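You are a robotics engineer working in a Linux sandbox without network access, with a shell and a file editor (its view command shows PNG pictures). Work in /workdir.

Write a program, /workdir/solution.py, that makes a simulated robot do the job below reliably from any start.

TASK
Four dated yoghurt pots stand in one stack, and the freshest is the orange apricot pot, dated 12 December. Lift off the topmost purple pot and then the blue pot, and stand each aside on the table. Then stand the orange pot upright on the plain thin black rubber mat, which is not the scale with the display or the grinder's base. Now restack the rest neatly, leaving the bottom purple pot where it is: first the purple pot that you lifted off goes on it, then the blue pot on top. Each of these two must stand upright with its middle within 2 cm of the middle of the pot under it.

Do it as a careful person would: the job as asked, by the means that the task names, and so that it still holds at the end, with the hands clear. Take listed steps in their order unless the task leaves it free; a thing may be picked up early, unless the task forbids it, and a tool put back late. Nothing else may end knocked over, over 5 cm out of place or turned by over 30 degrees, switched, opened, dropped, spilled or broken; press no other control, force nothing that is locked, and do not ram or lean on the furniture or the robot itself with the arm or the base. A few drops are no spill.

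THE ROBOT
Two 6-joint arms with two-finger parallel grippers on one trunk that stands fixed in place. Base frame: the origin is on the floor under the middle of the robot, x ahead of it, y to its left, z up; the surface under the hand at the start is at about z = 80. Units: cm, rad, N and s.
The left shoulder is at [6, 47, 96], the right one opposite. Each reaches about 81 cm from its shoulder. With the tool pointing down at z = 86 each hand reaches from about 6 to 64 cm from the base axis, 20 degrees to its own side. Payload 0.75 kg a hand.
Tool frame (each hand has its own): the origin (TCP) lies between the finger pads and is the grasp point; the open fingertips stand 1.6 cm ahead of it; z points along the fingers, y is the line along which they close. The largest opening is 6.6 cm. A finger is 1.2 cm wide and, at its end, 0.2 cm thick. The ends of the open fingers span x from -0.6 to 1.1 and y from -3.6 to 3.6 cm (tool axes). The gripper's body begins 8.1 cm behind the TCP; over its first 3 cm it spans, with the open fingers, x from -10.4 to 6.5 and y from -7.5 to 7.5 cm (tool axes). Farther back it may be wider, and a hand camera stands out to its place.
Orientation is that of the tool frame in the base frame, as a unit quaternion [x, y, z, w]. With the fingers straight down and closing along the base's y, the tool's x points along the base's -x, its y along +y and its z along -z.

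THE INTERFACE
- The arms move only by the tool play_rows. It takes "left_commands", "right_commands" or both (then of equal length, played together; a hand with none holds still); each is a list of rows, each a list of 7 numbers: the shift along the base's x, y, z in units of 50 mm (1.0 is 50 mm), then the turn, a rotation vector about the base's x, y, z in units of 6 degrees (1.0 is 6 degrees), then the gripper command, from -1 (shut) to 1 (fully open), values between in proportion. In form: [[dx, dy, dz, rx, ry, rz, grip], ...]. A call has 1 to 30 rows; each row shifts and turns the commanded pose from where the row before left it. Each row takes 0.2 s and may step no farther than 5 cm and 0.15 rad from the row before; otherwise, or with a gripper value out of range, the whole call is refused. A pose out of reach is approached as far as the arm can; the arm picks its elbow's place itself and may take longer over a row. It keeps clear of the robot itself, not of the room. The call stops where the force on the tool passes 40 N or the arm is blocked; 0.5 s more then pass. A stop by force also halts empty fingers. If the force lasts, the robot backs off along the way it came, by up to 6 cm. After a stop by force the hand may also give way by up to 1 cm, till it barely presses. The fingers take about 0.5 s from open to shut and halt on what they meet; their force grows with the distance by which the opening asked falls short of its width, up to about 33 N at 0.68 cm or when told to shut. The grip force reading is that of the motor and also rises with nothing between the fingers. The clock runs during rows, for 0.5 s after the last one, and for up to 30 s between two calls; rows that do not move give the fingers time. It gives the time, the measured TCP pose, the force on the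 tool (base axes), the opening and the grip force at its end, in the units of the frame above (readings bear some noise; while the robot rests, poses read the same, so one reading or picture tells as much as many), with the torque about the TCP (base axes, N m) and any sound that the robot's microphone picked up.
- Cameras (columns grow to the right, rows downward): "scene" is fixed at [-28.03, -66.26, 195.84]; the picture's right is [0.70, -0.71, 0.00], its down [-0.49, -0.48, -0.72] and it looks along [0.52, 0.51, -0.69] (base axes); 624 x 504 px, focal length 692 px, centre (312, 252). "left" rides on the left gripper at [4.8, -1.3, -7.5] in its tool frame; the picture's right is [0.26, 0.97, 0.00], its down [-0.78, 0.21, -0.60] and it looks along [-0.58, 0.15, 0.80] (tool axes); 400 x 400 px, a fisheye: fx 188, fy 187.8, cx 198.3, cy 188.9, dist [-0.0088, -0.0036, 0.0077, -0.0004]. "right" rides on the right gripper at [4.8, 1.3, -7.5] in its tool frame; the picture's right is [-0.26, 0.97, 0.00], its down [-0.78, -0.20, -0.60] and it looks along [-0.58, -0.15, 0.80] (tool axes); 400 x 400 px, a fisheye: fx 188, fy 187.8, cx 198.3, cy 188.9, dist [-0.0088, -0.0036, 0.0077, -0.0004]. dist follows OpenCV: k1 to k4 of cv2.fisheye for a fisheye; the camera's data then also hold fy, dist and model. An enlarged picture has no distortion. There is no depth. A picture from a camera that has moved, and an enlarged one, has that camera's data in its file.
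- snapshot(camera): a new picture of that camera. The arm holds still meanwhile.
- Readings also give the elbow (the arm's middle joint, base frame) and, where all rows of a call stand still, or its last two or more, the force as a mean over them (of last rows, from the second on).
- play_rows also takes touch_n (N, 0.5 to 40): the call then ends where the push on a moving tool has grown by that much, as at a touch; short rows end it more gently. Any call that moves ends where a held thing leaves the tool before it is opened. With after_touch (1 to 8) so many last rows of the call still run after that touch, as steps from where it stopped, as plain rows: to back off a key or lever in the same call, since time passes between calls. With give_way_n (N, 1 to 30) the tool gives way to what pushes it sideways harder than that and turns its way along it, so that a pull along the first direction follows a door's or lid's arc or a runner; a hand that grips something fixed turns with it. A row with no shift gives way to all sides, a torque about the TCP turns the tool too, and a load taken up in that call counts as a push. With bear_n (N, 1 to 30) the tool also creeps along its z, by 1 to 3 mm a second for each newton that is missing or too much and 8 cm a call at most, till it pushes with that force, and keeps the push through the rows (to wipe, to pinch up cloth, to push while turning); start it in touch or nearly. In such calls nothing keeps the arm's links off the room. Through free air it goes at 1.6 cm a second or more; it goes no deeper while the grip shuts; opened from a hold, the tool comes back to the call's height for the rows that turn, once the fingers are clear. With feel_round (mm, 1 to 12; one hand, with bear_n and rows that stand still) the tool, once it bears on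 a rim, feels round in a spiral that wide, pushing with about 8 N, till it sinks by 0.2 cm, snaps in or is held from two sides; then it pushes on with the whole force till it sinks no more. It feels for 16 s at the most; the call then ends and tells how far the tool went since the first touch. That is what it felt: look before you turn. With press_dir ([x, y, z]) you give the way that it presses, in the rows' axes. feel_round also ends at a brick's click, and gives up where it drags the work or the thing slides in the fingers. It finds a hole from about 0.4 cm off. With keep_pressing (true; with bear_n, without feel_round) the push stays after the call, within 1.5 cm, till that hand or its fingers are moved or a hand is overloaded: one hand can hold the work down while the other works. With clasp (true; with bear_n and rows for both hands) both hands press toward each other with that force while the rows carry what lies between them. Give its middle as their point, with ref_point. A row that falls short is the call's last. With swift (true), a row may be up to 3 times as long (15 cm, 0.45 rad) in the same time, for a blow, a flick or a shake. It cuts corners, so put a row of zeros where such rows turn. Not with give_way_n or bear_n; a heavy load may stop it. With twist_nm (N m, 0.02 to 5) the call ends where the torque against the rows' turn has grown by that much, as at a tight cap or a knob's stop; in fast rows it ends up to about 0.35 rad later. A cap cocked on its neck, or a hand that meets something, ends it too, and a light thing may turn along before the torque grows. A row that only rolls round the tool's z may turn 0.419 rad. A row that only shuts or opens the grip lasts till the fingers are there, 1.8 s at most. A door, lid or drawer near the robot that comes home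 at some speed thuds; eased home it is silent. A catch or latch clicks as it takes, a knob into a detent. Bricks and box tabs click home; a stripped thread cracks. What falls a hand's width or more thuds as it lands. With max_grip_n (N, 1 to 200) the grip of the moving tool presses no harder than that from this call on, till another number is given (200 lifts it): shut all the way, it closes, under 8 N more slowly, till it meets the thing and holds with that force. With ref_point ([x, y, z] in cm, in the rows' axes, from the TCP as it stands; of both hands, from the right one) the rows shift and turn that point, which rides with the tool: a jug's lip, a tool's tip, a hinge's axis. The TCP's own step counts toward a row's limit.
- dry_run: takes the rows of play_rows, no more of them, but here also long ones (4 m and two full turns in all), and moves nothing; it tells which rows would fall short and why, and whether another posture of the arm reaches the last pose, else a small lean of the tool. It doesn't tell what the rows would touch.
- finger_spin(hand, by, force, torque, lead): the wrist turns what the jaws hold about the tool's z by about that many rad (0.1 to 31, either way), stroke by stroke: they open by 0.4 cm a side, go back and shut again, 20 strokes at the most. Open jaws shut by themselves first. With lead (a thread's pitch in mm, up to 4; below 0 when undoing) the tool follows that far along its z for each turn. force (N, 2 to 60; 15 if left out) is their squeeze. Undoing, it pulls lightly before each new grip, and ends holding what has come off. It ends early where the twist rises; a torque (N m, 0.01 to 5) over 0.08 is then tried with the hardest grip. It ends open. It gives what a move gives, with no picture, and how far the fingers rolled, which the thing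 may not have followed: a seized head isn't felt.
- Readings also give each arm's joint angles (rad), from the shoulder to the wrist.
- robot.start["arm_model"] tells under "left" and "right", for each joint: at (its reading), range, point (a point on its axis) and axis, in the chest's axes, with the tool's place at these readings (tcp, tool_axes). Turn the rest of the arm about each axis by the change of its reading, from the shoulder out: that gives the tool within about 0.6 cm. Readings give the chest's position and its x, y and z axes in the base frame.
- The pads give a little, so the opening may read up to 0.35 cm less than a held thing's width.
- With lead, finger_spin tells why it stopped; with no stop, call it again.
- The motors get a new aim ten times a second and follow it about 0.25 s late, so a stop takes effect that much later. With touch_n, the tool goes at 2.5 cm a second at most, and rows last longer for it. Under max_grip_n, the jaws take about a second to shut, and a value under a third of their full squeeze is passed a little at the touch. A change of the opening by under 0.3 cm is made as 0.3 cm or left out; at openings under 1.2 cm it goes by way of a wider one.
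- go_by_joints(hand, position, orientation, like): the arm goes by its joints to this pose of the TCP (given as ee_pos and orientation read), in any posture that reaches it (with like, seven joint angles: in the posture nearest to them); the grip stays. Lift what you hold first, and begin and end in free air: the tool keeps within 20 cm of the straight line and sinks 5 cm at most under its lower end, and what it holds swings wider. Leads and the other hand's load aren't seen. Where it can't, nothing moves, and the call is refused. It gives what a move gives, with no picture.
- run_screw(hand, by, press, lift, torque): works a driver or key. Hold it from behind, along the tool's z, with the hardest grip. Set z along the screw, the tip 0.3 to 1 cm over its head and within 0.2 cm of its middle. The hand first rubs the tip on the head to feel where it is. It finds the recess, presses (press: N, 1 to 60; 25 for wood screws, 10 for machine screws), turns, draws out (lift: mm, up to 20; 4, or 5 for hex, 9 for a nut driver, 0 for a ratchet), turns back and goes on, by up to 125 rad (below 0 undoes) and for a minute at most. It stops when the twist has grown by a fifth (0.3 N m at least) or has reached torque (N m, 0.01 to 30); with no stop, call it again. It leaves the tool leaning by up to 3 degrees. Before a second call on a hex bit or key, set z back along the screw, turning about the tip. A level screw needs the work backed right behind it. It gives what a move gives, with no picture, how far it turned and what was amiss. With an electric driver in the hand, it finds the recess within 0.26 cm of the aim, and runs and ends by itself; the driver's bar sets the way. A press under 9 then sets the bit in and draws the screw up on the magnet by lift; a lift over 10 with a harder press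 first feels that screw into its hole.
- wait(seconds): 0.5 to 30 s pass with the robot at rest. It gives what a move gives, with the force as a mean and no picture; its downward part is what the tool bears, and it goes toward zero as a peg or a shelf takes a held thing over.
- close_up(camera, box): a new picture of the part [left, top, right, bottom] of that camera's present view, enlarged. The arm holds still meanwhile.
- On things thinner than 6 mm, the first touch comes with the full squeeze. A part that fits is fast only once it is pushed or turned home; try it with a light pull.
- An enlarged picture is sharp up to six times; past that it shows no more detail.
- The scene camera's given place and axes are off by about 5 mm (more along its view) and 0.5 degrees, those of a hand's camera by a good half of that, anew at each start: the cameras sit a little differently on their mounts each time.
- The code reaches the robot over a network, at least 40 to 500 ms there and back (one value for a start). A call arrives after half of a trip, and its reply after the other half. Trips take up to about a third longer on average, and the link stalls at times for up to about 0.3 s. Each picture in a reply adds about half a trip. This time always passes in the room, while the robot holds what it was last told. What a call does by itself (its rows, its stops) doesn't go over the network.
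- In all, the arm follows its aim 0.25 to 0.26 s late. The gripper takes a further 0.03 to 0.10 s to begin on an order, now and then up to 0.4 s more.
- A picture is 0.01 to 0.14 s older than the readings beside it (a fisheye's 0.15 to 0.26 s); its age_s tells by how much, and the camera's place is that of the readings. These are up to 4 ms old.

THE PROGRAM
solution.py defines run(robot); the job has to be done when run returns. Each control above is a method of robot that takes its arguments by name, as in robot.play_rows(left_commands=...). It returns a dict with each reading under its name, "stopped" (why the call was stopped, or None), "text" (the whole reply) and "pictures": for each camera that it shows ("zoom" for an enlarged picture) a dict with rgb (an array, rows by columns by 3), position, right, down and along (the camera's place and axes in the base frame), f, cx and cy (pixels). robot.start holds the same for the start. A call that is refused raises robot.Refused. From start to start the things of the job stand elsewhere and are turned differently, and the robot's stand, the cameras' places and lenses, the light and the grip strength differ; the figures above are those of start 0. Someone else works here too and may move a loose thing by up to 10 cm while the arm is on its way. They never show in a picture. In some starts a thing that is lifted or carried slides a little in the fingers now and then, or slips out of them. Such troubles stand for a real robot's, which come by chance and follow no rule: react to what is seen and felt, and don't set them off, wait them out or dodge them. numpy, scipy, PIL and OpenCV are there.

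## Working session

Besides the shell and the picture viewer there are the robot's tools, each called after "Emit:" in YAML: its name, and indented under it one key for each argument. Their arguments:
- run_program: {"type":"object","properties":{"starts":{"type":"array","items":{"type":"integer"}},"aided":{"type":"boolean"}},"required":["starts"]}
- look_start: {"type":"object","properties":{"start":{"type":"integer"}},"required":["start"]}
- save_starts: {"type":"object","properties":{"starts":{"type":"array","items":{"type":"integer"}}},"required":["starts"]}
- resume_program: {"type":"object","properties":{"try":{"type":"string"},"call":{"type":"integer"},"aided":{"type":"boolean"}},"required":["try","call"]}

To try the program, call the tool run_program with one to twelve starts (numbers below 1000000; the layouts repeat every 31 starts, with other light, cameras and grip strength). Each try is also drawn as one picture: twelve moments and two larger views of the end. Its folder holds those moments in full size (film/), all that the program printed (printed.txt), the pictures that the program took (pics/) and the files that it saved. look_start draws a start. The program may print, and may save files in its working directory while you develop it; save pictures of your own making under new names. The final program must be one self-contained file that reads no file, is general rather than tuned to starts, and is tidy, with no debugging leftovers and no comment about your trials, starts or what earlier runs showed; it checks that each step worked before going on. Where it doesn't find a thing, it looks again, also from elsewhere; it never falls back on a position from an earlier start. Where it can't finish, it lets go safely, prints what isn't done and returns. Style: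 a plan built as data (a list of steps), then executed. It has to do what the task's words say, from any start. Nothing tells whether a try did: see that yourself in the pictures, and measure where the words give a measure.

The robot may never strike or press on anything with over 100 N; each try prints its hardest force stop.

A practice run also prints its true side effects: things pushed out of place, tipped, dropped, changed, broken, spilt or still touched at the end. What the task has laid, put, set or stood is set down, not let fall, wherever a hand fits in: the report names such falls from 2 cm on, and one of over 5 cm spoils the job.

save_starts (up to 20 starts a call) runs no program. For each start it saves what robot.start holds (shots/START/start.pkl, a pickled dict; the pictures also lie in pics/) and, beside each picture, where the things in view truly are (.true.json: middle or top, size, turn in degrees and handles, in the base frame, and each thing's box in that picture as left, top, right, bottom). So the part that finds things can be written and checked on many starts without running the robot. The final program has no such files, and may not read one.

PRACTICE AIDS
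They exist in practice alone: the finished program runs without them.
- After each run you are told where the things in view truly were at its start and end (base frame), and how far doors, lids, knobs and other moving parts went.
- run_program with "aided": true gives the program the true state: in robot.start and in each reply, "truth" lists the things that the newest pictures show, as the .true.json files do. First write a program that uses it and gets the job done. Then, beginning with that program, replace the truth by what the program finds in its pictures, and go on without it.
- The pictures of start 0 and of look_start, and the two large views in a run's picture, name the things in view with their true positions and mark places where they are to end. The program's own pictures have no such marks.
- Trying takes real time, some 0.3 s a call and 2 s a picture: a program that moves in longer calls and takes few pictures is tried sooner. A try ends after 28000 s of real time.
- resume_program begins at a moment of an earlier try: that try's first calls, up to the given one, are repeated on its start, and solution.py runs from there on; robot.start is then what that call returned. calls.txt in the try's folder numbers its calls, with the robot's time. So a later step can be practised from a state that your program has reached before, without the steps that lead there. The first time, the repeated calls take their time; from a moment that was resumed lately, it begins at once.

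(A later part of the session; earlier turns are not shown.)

View /tmp/ends2.png

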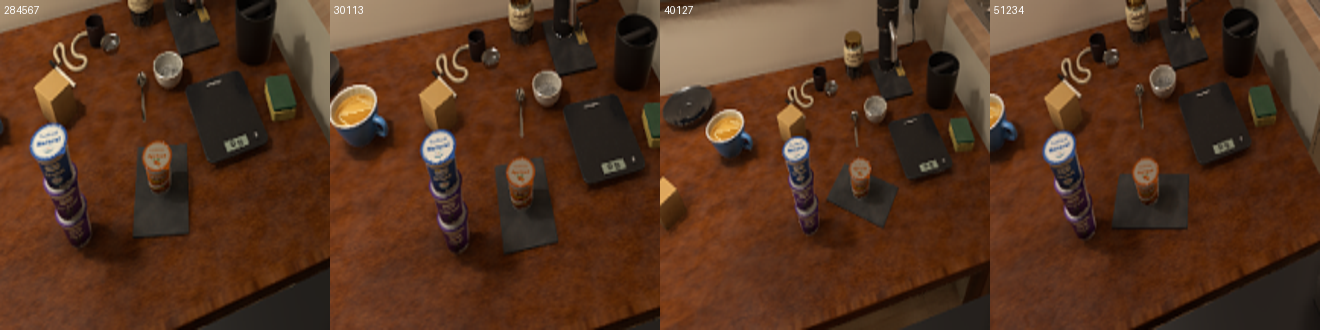

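Emit:
run_program:
  starts: [3102,6203,9305,12406,15507,18608,310009,341014,372015,403016,434019,465020]

```text
start 3102: the program ran to its end; ended at 311 s after 216 calls; force stops 0; side effects: none; picture: runs/022_start3102/film.png
truly, at the start (base frame, cm): yoghurt pot middle [44.0, 5.0, 103.5], turned -90.0 degrees; wooden table top [64.9, 30.0, 80.0], turned -90.0 degrees; yoghurt pot middle [44.0, 5.0, 96.8], turned -90.0 degrees; yoghurt pot middle [44.0, 5.0, 90.1], turned -90.0 degrees; tamping mat middle [46.2, -11.4, 80.3], turned 13.0 degrees; yoghurt pot middle [44.0, 5.0, 83.4], turned -90.0 degrees; kitchen scale tare button middle [49.4, -41.5, 81.9], slid to -0.0 (shut 0.0, open 0.2); basket box lid middle [59.0, 46.1, 86.4], turned to -0.0 degrees (shut 0.0, open 150.0); sponge middle [57.0, -52.0, 81.6]; basket box middle [59.4, 46.4, 83.2], turned 132.0 degrees
truly, at the end (base frame, cm): yoghurt pot middle [44.2, 4.6, 90.1], turned -91.0 degrees; wooden table top [64.9, 30.0, 80.0], turned -90.0 degrees; yoghurt pot middle [44.3, 4.5, 96.8], turned -90.0 degrees; yoghurt pot middle [47.2, -11.5, 84.0], turned -104.0 degrees; tamping mat middle [46.2, -11.4, 80.3], turned 13.0 degrees; yoghurt pot middle [44.0, 5.0, 83.4], turned -90.0 degrees; kitchen scale tare button middle [49.4, -41.5, 81.9], slid to -0.0 (shut 0.0, open 0.2); basket box lid middle [59.0, 46.1, 86.4], turned to -0.0 degrees (shut 0.0, open 150.0); sponge middle [57.0, -52.0, 81.6]; basket box middle [59.4, 46.4, 83.2], turned 132.0 degrees
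truly, parts that move: kitchen scale tare button slides from 0 (shut) to 2 (open) mm: -0 at the start, -0 to -0 on the way, -0 at the end; basket box lid turns from 0 (shut) to 150 (open) degrees: -0 at the start, -0 to -0 on the way, -0 at the end; tamper box lid turns from 0 (shut) to 150 (open) degrees: -0 at the start, -0 to -0 on the way, -0 at the end

start 6203: the program ran to its end; ended at 344 s after 217 calls; force stops 0; side effects: none; picture: runs/022_start6203/film.png
truly, at the start (base frame, cm): yoghurt pot middle [44.0, 0.0, 103.5], turned -90.0 degrees; wooden table top [64.9, 25.0, 80.0], turned -90.0 degrees; yoghurt pot middle [44.0, 0.0, 96.8], turned -90.0 degrees; yoghurt pot middle [44.0, 0.0, 90.1], turned -90.0 degrees; tamping mat middle [46.1, -19.7, 80.3], turned 5.0 degrees; yoghurt pot middle [44.0, 0.0, 83.4], turned -90.0 degrees; kitchen scale tare button middle [49.4, -46.5, 81.9], slid to -0.0 (shut 0.0, open 0.2); basket box lid middle [59.0, 41.1, 86.4], turned to -0.0 degrees (shut 0.0, open 150.0); espresso cup middle [52.5, 66.0, 82.8], turned 180.0 degrees; basket box middle [59.4, 41.4, 83.2], turned 132.0 degrees; sponge middle [57.0, -57.0, 81.6]; kitchen scale middle [58.0, -41.0, 80.9], turned -90.0 degrees
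truly, at the end (base frame, cm): yoghurt pot middle [44.1, 0.0, 90.1], turned -90.0 degrees; wooden table top [64.9, 25.0, 80.0], turned -90.0 degrees; yoghurt pot middle [44.2, 0.0, 96.8], turned -90.0 degrees; yoghurt pot middle [47.3, -19.5, 84.0], turned -108.0 degrees; tamping mat middle [46.1, -19.7, 80.3], turned 5.0 degrees; yoghurt pot middle [44.0, 0.0, 83.4], turned -90.0 degrees; kitchen scale tare button middle [49.4, -46.5, 81.9], slid to -0.0 (shut 0.0, open 0.2); basket box lid middle [59.0, 41.1, 86.4], turned to -0.0 degrees (shut 0.0, open 150.0); basket box middle [59.4, 41.4, 83.2], turned 132.0 degrees; sponge middle [57.0, -57.0, 81.6]
truly, parts that move: kitchen scale tare button slides from 0 (shut) to 2 (open) mm: -0 at the start, -0 to -0 on the way, -0 at the end; basket box lid turns from 0 (shut) to 150 (open) degrees: -0 at the start, -0 to -0 on the way, -0 at the end; tamper box lid turns from 0 (shut) to 150 (open) degrees: -0 at the start, -0 to -0 on the way, -0 at the end

start 9305: the program ran to its end; ended at 323 s after 218 calls; force stops 0; side effects: none; picture: runs/022_start9305/film.png
truly, at the start (base frame, cm): yoghurt pot middle [44.0, 10.0, 103.5], turned -90.0 degrees; wooden table top [64.9, 35.0, 80.0], turned -90.0 degrees; yoghurt pot middle [44.0, 10.0, 96.8], turned -90.0 degrees; yoghurt pot middle [44.0, 10.0, 90.1], turned -90.0 degrees; tamping mat middle [47.6, -7.4, 80.3], turned -31.0 degrees; yoghurt pot middle [44.0, 10.0, 83.4], turned -90.0 degrees; basket box lid middle [59.0, 51.1, 86.4], turned to -0.0 degrees (shut 0.0, open 150.0); sponge middle [57.0, -47.0, 81.6]; basket box middle [59.4, 51.4, 83.2], turned 132.0 degrees
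truly, at the end (base frame, cm): yoghurt pot middle [44.0, 9.8, 90.1], turned -89.0 degrees; wooden table top [64.9, 35.0, 80.0], turned -90.0 degrees; yoghurt pot middle [44.5, 10.2, 96.8], turned -89.0 degrees; yoghurt pot middle [47.9, -6.7, 84.0], turned -103.0 degrees; tamping mat middle [47.6, -7.4, 80.3], turned -31.0 degrees; yoghurt pot middle [44.0, 10.0, 83.4], turned -90.0 degrees; basket box lid middle [59.0, 51.1, 86.4], turned to -0.0 degrees (shut 0.0, open 150.0); sponge middle [57.0, -47.0, 81.6]; basket box middle [59.4, 51.4, 83.2], turned 132.0 degrees
truly, parts that move: basket box lid turns from 0 (shut) to 150 (open) degrees: -0 at the start, -0 to -0 on the way, -0 at the end; tamper box lid turns from 0 (shut) to 150 (open) degrees: -0 at the start, -0 to -0 on the way, -0 at the end; kitchen scale tare button slides from 0 (shut) to 2 (open) mm: -0 at the start, -0 to -0 on the way, -0 at the end

start 12406: the program ran to its end; ended at 364 s after 227 calls; force stops 0; side effects: none; picture: runs/022_start12406/film.png
truly, at the start (base frame, cm): yoghurt pot middle [44.0, 5.0, 103.5], turned -90.0 degrees; wooden table top [64.9, 30.0, 80.0], turned -90.0 degrees; yoghurt pot middle [44.0, 5.0, 96.8], turned -90.0 degrees; yoghurt pot middle [44.0, 5.0, 90.1], turned -90.0 degrees; tamping mat middle [47.9, -10.0, 80.3], turned 87.0 degrees; yoghurt pot middle [44.0, 5.0, 83.4], turned -90.0 degrees; basket box lid middle [59.0, 46.1, 86.4], turned to -0.0 degrees (shut 0.0, open 150.0); sponge middle [57.0, -52.0, 81.6]; basket box middle [59.4, 46.4, 83.2], turned 132.0 degrees
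truly, at the end (base frame, cm): yoghurt pot middle [44.2, 5.0, 90.1], turned -90.0 degrees; wooden table top [64.9, 30.0, 80.0], turned -90.0 degrees; yoghurt pot middle [44.4, 5.0, 96.8], turned -90.0 degrees; yoghurt pot middle [48.7, -9.5, 84.0], turned -103.0 degrees; tamping mat middle [47.9, -10.0, 80.3], turned 87.0 degrees; yoghurt pot middle [44.0, 5.0, 83.4], turned -90.0 degrees; basket box lid middle [59.0, 46.1, 86.4], turned to -0.0 degrees (shut 0.0, open 150.0); sponge middle [57.0, -52.0, 81.6]; basket box middle [59.4, 46.4, 83.2], turned 132.0 degrees
truly, parts that move: basket box lid turns from 0 (shut) to 150 (open) degrees: -0 at the start, -0 to -0 on the way, -0 at the end; kitchen scale tare button slides from 0 (shut) to 2 (open) mm: -0 at the start, -0 to -0 on the way, -0 at the end; tamper box lid turns from 0 (shut) to 150 (open) degrees: -0 at the start, -0 to -0 on the way, -0 at the end

start 15507: the program ran to its end; ended at 415 s after 258 calls; force stops 0; side effects: none; picture: runs/022_start15507/film.png
truly, at the start (base frame, cm): yoghurt pot middle [44.0, 5.0, 103.5], turned -90.0 degrees; wooden table top [64.9, 30.0, 80.0], turned -90.0 degrees; yoghurt pot middle [44.0, 5.0, 96.8], turned -90.0 degrees; yoghurt pot middle [44.0, 5.0, 90.1], turned -90.0 degrees; tamping mat middle [43.5, -11.1, 80.3], turned -150.0 degrees; yoghurt pot middle [44.0, 5.0, 83.4], turned -90.0 degrees; basket box lid middle [59.0, 46.1, 86.4], turned to -0.0 degrees (shut 0.0, open 150.0); sponge middle [57.0, -52.0, 81.6]; basket box middle [59.4, 46.4, 83.2], turned 132.0 degrees
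truly, at the end (base frame, cm): yoghurt pot middle [44.2, 5.0, 90.1], turned -93.0 degrees; wooden table top [64.9, 30.0, 80.0], turned -90.0 degrees; yoghurt pot middle [44.3, 5.0, 96.8], turned -90.0 degrees; yoghurt pot middle [43.3, -11.2, 84.0], turned -100.0 degrees; tamping mat middle [43.5, -11.1, 80.3], turned -150.0 degrees; yoghurt pot middle [44.0, 5.0, 83.4], turned -90.0 degrees; basket box lid middle [59.0, 46.1, 86.4], turned to -0.0 degrees (shut 0.0, open 150.0); sponge middle [57.0, -52.0, 81.6]; basket box middle [59.4, 46.4, 83.2], turned 132.0 degrees
truly, parts that move: basket box lid turns from 0 (shut) to 150 (open) degrees: -0 at the start, -0 to -0 on the way, -0 at the end; tamper box lid turns from 0 (shut) to 150 (open) degrees: -0 at the start, -0 to -0 on the way, -0 at the end; kitchen scale tare button slides from 0 (shut) to 2 (open) mm: -0 at the start, -0 to -0 on the way, -0 at the end
Trouble: the blue pot has slid in the fingers

start 18608: the program ran to its end; ended at 344 s after 218 calls; force stops 0; side effects: none; picture: runs/022_start18608/film.png
truly, at the start (base frame, cm): yoghurt pot middle [44.0, 5.0, 103.5], turned -90.0 degrees; wooden table top [64.9, 30.0, 80.0], turned -90.0 degrees; yoghurt pot middle [44.0, 5.0, 96.8], turned -90.0 degrees; yoghurt pot middle [44.0, 5.0, 90.1], turned -90.0 degrees; tamping mat middle [49.2, -14.3, 80.3], turned -80.0 degrees; yoghurt pot middle [44.0, 5.0, 83.4], turned -90.0 degrees; basket box lid middle [59.0, 46.1, 86.4], turned to -0.0 degrees (shut 0.0, open 150.0); sponge middle [57.0, -52.0, 81.6]; basket box middle [59.4, 46.4, 83.2], turned 132.0 degrees
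truly, at the end (base frame, cm): yoghurt pot middle [44.2, 5.1, 90.1], turned -88.0 degrees; wooden table top [64.9, 30.0, 80.0], turned -90.0 degrees; yoghurt pot middle [44.2, 5.1, 96.8], turned -89.0 degrees; yoghurt pot middle [50.2, -14.0, 84.0], turned -102.0 degrees; tamping mat middle [49.2, -14.3, 80.3], turned -80.0 degrees; yoghurt pot middle [44.0, 5.0, 83.4], turned -90.0 degrees; basket box lid middle [59.0, 46.1, 86.4], turned to -0.0 degrees (shut 0.0, open 150.0); sponge middle [57.0, -52.0, 81.6]; basket box middle [59.4, 46.4, 83.2], turned 132.0 degrees
truly, parts that move: basket box lid turns from 0 (shut) to 150 (open) degrees: -0 at the start, -0 to -0 on the way, -0 at the end; tamper box lid turns from 0 (shut) to 150 (open) degrees: -0 at the start, -0 to -0 on the way, -0 at the end; kitchen scale tare button slides from 0 (shut) to 2 (open) mm: -0 at the start, -0 to -0 on the way, -0 at the end

start 310009: the program ran to its end; ended at 358 s after 212 calls; force stops 0; side effects: none; picture: runs/022_start310009/film.png
truly, at the start (base frame, cm): yoghurt pot middle [44.0, 5.0, 103.5], turned -90.0 degrees; wooden table top [64.9, 30.0, 80.0], turned -90.0 degrees; yoghurt pot middle [44.0, 5.0, 96.8], turned -90.0 degrees; yoghurt pot middle [44.0, 5.0, 90.1], turned -90.0 degrees; tamping mat middle [45.6, -14.6, 80.3], turned -79.0 degrees; yoghurt pot middle [44.0, 5.0, 83.4], turned -90.0 degrees; basket box lid middle [59.0, 46.1, 86.4], turned to -0.0 degrees (shut 0.0, open 150.0); sponge middle [57.0, -52.0, 81.6]; basket box middle [59.4, 46.4, 83.2], turned 132.0 degrees
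truly, at the end (base frame, cm): yoghurt pot middle [44.2, 5.0, 90.1], turned -91.0 degrees; wooden table top [64.9, 30.0, 80.0], turned -90.0 degrees; yoghurt pot middle [44.1, 4.7, 96.8], turned -89.0 degrees; yoghurt pot middle [45.9, -14.2, 84.0], turned -98.0 degrees; tamping mat middle [45.6, -14.6, 80.3], turned -79.0 degrees; yoghurt pot middle [44.0, 5.0, 83.4], turned -90.0 degrees; basket box lid middle [59.0, 46.1, 86.4], turned to -0.0 degrees (shut 0.0, open 150.0); sponge middle [57.0, -52.0, 81.6]; basket box middle [59.4, 46.4, 83.2], turned 132.0 degrees
truly, parts that move: basket box lid turns from 0 (shut) to 150 (open) degrees: -0 at the start, -0 to -0 on the way, -0 at the end; tamper box lid turns from 0 (shut) to 150 (open) degrees: -0 at the start, -0 to -0 on the way, -0 at the end; kitchen scale tare button slides from 0 (shut) to 2 (open) mm: -0 at the start, -0 to -0 on the way, -0 at the end

start 341014: the program ran to its end; ended at 338 s after 210 calls; force stops 0; side effects: none; picture: runs/022_start341014/film.png
truly, at the start (base frame, cm): yoghurt pot middle [44.0, 0.0, 103.5], turned -90.0 degrees; wooden table top [64.9, 25.0, 80.0], turned -90.0 degrees; yoghurt pot middle [44.0, 0.0, 96.8], turned -90.0 degrees; yoghurt pot middle [44.0, 0.0, 90.1], turned -90.0 degrees; tamping mat middle [45.3, -16.2, 80.3], turned 13.0 degrees; yoghurt pot middle [44.0, 0.0, 83.4], turned -90.0 degrees; basket box lid middle [59.0, 41.1, 86.4], turned to -0.0 degrees (shut 0.0, open 150.0); basket box middle [59.4, 41.4, 83.2], turned 132.0 degrees; espresso cup middle [52.5, 66.0, 82.8], turned 180.0 degrees; sponge middle [57.0, -57.0, 81.6]
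truly, at the end (base frame, cm): yoghurt pot middle [43.9, -0.1, 90.1], turned -90.0 degrees; wooden table top [64.9, 25.0, 80.0], turned -90.0 degrees; yoghurt pot middle [44.1, -0.1, 96.8], turned -91.0 degrees; yoghurt pot middle [46.0, -15.8, 84.0], turned -103.0 degrees; tamping mat middle [45.3, -16.2, 80.3], turned 13.0 degrees; yoghurt pot middle [44.0, 0.0, 83.4], turned -90.0 degrees; basket box lid middle [59.0, 41.1, 86.4], turned to -0.0 degrees (shut 0.0, open 150.0); basket box middle [59.4, 41.4, 83.2], turned 132.0 degrees; sponge middle [57.0, -57.0, 81.6]; kitchen scale middle [58.0, -41.0, 80.9], turned -90.0 degrees
truly, parts that move: basket box lid turns from 0 (shut) to 150 (open) degrees: -0 at the start, -0 to -0 on the way, -0 at the end; tamper box lid turns from 0 (shut) to 150 (open) degrees: -0 at the start, -0 to -0 on the way, -0 at the end

start 372015: the program ran to its end; ended at 313 s after 210 calls; force stops 0; side effects: none; picture: runs/022_start372015/film.png
truly, at the start (base frame, cm): yoghurt pot middle [44.0, 5.0, 103.5], turned -90.0 degrees; wooden table top [64.9, 30.0, 80.0], turned -90.0 degrees; yoghurt pot middle [44.0, 5.0, 96.8], turned -90.0 degrees; yoghurt pot middle [44.0, 5.0, 90.1], turned -90.0 degrees; tamping mat middle [48.9, -15.3, 80.3], turned -87.0 degrees; yoghurt pot middle [44.0, 5.0, 83.4], turned -90.0 degrees; basket box lid middle [59.0, 46.1, 86.4], turned to -0.0 degrees (shut 0.0, open 150.0); sponge middle [57.0, -52.0, 81.6]; basket box middle [59.4, 46.4, 83.2], turned 132.0 degrees
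truly, at the end (base frame, cm): yoghurt pot middle [44.2, 4.6, 90.1], turned -90.0 degrees; wooden table top [64.9, 30.0, 80.0], turned -90.0 degrees; yoghurt pot middle [44.2, 4.5, 96.8], turned -90.0 degrees; yoghurt pot middle [49.4, -15.6, 84.0], turned -108.0 degrees; tamping mat middle [48.9, -15.3, 80.3], turned -87.0 degrees; yoghurt pot middle [44.0, 5.0, 83.4], turned -90.0 degrees; basket box lid middle [59.0, 46.1, 86.4], turned to -0.0 degrees (shut 0.0, open 150.0); sponge middle [57.0, -52.0, 81.6]; basket box middle [59.4, 46.4, 83.2], turned 132.0 degrees
truly, parts that move: basket box lid turns from 0 (shut) to 150 (open) degrees: -0 at the start, -0 to -0 on the way, -0 at the end; tamper box lid turns from 0 (shut) to 150 (open) degrees: -0 at the start, -0 to -0 on the way, -0 at the end; kitchen scale tare button slides from 0 (shut) to 2 (open) mm: -0 at the start, -0 to -0 on the way, -0 at the end

start 403016: the program ran to its end; ended at 294 s after 206 calls; force stops 0; side effects: none; picture: runs/022_start403016/film.png
truly, at the start (base frame, cm): yoghurt pot middle [44.0, 10.0, 103.5], turned -90.0 degrees; wooden table top [64.9, 35.0, 80.0], turned -90.0 degrees; yoghurt pot middle [44.0, 10.0, 96.8], turned -90.0 degrees; yoghurt pot middle [44.0, 10.0, 90.1], turned -90.0 degrees; tamping mat middle [51.1, -3.6, 80.3], turned -11.0 degrees; yoghurt pot middle [44.0, 10.0, 83.4], turned -90.0 degrees; basket box lid middle [59.0, 51.1, 86.4], turned to -0.0 degrees (shut 0.0, open 150.0); sponge middle [57.0, -47.0, 81.6]; basket box middle [59.4, 51.4, 83.2], turned 132.0 degrees
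truly, at the end (base frame, cm): yoghurt pot middle [44.0, 10.0, 90.1], turned -88.0 degrees; wooden table top [64.9, 35.0, 80.0], turned -90.0 degrees; yoghurt pot middle [44.1, 10.0, 96.8], turned -93.0 degrees; yoghurt pot middle [51.3, -3.5, 84.0], turned -102.0 degrees; tamping mat middle [51.1, -3.6, 80.3], turned -11.0 degrees; yoghurt pot middle [44.0, 10.0, 83.4], turned -90.0 degrees; basket box lid middle [59.0, 51.1, 86.4], turned to -0.0 degrees (shut 0.0, open 150.0); sponge middle [57.0, -47.0, 81.6]; basket box middle [59.4, 51.4, 83.2], turned 132.0 degrees
truly, parts that move: basket box lid turns from 0 (shut) to 150 (open) degrees: -0 at the start, -0 to -0 on the way, -0 at the end; tamper box lid turns from 0 (shut) to 150 (open) degrees: -0 at the start, -0 to -0 on the way, -0 at the end; kitchen scale tare button slides from 0 (shut) to 2 (open) mm: -0 at the start, -0 to -0 on the way, -0 at the end

start 434019: the program ran to its end; ended at 305 s after 210 calls; force stops 0; side effects: none; picture: runs/022_start434019/film.png
truly, at the start (base frame, cm): yoghurt pot middle [49.0, 5.0, 103.5], turned -90.0 degrees; wooden table top [69.9, 30.0, 80.0], turned -90.0 degrees; yoghurt pot middle [49.0, 5.0, 96.8], turned -90.0 degrees; yoghurt pot middle [49.0, 5.0, 90.1], turned -90.0 degrees; tamping mat middle [47.9, -11.6, 80.3], turned -17.0 degrees; yoghurt pot middle [49.0, 5.0, 83.4], turned -90.0 degrees; basket box lid middle [64.0, 46.1, 86.4], turned to -0.0 degrees (shut 0.0, open 150.0)
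truly, at the end (base frame, cm): yoghurt pot middle [49.5, 4.9, 90.1], turned -90.0 degrees; wooden table top [69.9, 30.0, 80.0], turned -90.0 degrees; yoghurt pot middle [49.5, 4.8, 96.8], turned -94.0 degrees; yoghurt pot middle [48.0, -11.0, 84.0], turned -99.0 degrees; tamping mat middle [47.9, -11.6, 80.3], turned -17.0 degrees; yoghurt pot middle [49.0, 5.0, 83.4], turned -90.0 degrees; basket box lid middle [64.0, 46.1, 86.4], turned to -0.0 degrees (shut 0.0, open 150.0)
truly, parts that move: basket box lid turns from 0 (shut) to 150 (open) degrees: -0 at the start, -0 to -0 on the way, -0 at the end; tamper box lid turns from 0 (shut) to 150 (open) degrees: -0 at the start, -0 to -0 on the way, -0 at the end; kitchen scale tare button slides from 0 (shut) to 2 (open) mm: -0 at the start, -0 to -0 on the way, -0 at the end

start 465020: the program ran to its end; ended at 442 s after 264 calls; force stops 0; side effects: none; picture: runs/022_start465020/film.png
truly, at the start (base frame, cm): yoghurt pot middle [44.0, 5.0, 103.5], turned -90.0 degrees; wooden table top [64.9, 30.0, 80.0], turned -90.0 degrees; yoghurt pot middle [44.0, 5.0, 96.8], turned -90.0 degrees; yoghurt pot middle [44.0, 5.0, 90.1], turned -90.0 degrees; tamping mat middle [53.4, -14.4, 80.3], turned 93.0 degrees; yoghurt pot middle [44.0, 5.0, 83.4], turned -90.0 degrees; basket box lid middle [59.0, 46.1, 86.4], turned to -0.0 degrees (shut 0.0, open 150.0); sponge middle [57.0, -52.0, 81.6]; basket box middle [59.4, 46.4, 83.2], turned 132.0 degrees
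truly, at the end (base frame, cm): yoghurt pot middle [44.4, 5.3, 90.1], turned -89.0 degrees; wooden table top [64.9, 30.0, 80.0], turned -90.0 degrees; yoghurt pot middle [44.3, 5.2, 96.8], turned -92.0 degrees; yoghurt pot middle [54.1, -14.4, 84.0], turned -110.0 degrees; tamping mat middle [53.4, -14.4, 80.3], turned 93.0 degrees; yoghurt pot middle [44.0, 5.0, 83.4], turned -90.0 degrees; basket box lid middle [59.0, 46.1, 86.4], turned to -0.0 degrees (shut 0.0, open 150.0); sponge middle [57.0, -52.0, 81.6]; basket box middle [59.4, 46.4, 83.2], turned 132.0 degrees
truly, parts that move: basket box lid turns from 0 (shut) to 150 (open) degrees: -0 at the start, -0 to -0 on the way, -0 at the end; tamper box lid turns from 0 (shut) to 150 (open) degrees: -0 at the start, -0 to -0 on the way, -0 at the end; kitchen scale tare button slides from 0 (shut) to 2 (open) mm: -0 at the start, -0 to -0 on the way, -0 at the end
Trouble: the upper purple pot has slid in the fingers
```

```bash
cd /workdir && cat runs/022_*/printed.txt; md5sum solution.py runs/022_start3102/solution.py runs/021_start1064/solution.py; ls runs/022_start12406/pics | head -8; python3 - <<'E'
import glob
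from PIL import Image, ImageDraw
runs=sorted(glob.glob('/workdir/runs/022_*'))
M=Image.new('RGB',(1320,960))
for i,r in enumerate(runs):
    im=Image.open(sorted(glob.glob(r+'/film/*.png'))[-1]).convert('RGB'); w,h=im.size
    im=im.crop((int(.2*w),int(.25*h),int(.75*w),int(.9*h))).resize((330,320)); ImageDraw.Draw(im).text((4,4),r.split('_')[-1])
    M.paste(im,(i%4*330,i//4*320))
M.save('/tmp/ends.png')
# call patterns: count of play_rows between snapshots
for r in sorted(glob.glob('/workdir/runs/02[12]_*'))+['/workdir/runs/020_start58','/workdir/runs/020_start59']:
    L=[l.split() for l in open(r+'/calls.txt') if l[0].isdigit()]
    out=[];n=0
    for l in L:
        if l[-1]=='snapshot': out.append(str(n) if n<10 else '+'); n=0
        else: n+=1
    print(r.split('/')[-1].ljust(16),''.join(out))
E
```

```text
Trouble: the blue pot has slid in the fingers
Trouble: the upper purple pot has slid in the fingers
207b4959db3aaf4c2bdead6972e9c96e  solution.py
207b4959db3aaf4c2bdead6972e9c96e  runs/022_start3102/solution.py
207b4959db3aaf4c2bdead6972e9c96e  runs/021_start1064/solution.py
000_left.json
000_left.png
000_right.json
000_right.png
000_scene.json
000_scene.png
003_scene.json
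003_scene.png
021_start1064    2011211113228421211143227441111131276511111321154311111221164115
021_start173456  201121111322942111111322844111113128651111212211164311111221164115
021_start2071    201111111222842121111322944122111132275511111321154311111221164115
021_start284567  2012111113227422111113227441111431285511111112211643111111221164115
021_start30113   20112111222284212111132284412111312865111112212643111112202282114511112221164115
021_start395678  20111121112329421111113229461113231276512111321144311112221164115
021_start40127   20112211123274213111132274411112312965111111221164311111221164115
021_start506789  201121111222824211111132284412112521276511111221154311111221154115
021_start51234   2012111113229422111163228441111132286511111321154311111221174115
021_start62345   2011211112328421211113227441211131276511111221154311111221154115
021_start717890  2011211113329421311113229441211131265511111321164311111221164115
021_start928901  2011211113228421111213228441211231266511112221164311121221164115
022_start12406   2011331111352229421111113227451111131285512211321264311111221164115
022_start15507   2011211113228421111113228441111131266511111321164311112220228214511111321164115
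022_start18608   201121121222842111111322944122111312+65111111221164311111221164115
022_start310009  2011211113229421111213229441211131276511111221164311111221164115
022_start3102    2011211113228421111113227441211111131286511111221164311111221264115
022_start341014  2011211113227421211113228441111131286511211221154311111221164115
022_start372015  2011211113228421111113229441211131266511111221174311111221164115
022_start403016  2012111112228421111113228441111131276511111221154311111221164115
022_start434019  2011211113227421211113229441111132266511111221174311111221164115
022_start465020  201121111322742121111322+44121113128551111122012921114511111221164311112221164115
022_start6203    2011331111113227421111113327441111131286511111221154311111221164115
022_start9305    2012111113228422112212227441112432286511121221164311311221164115
020_start58      2011331111113227421211113227441111131111128216511111221154311111221154115
020_start59      201121111222842111113322744111113228551111122012924511111221164311111221164115
```

View /tmp/ends.png

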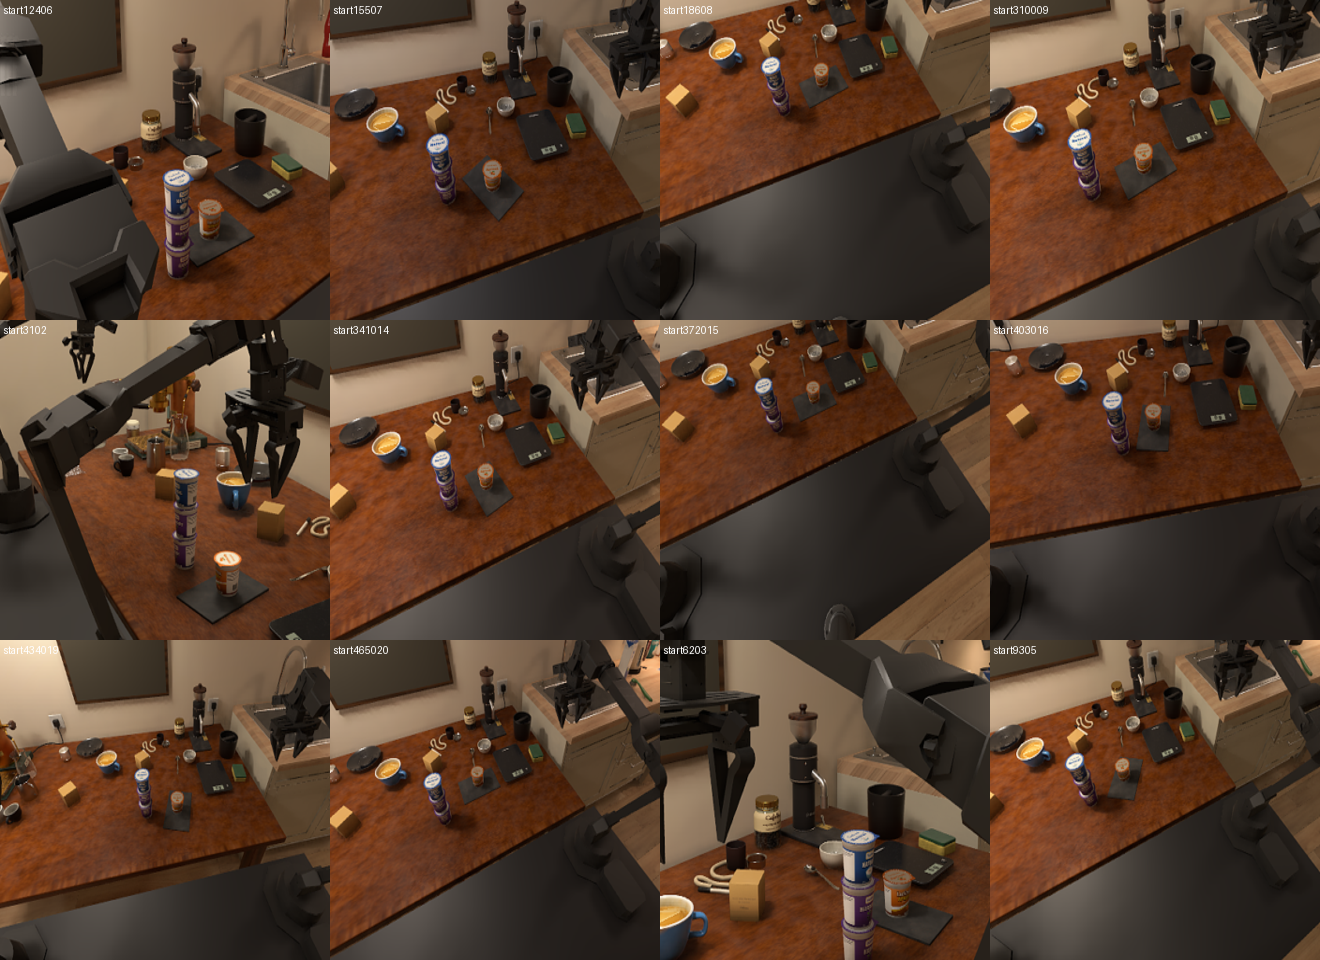

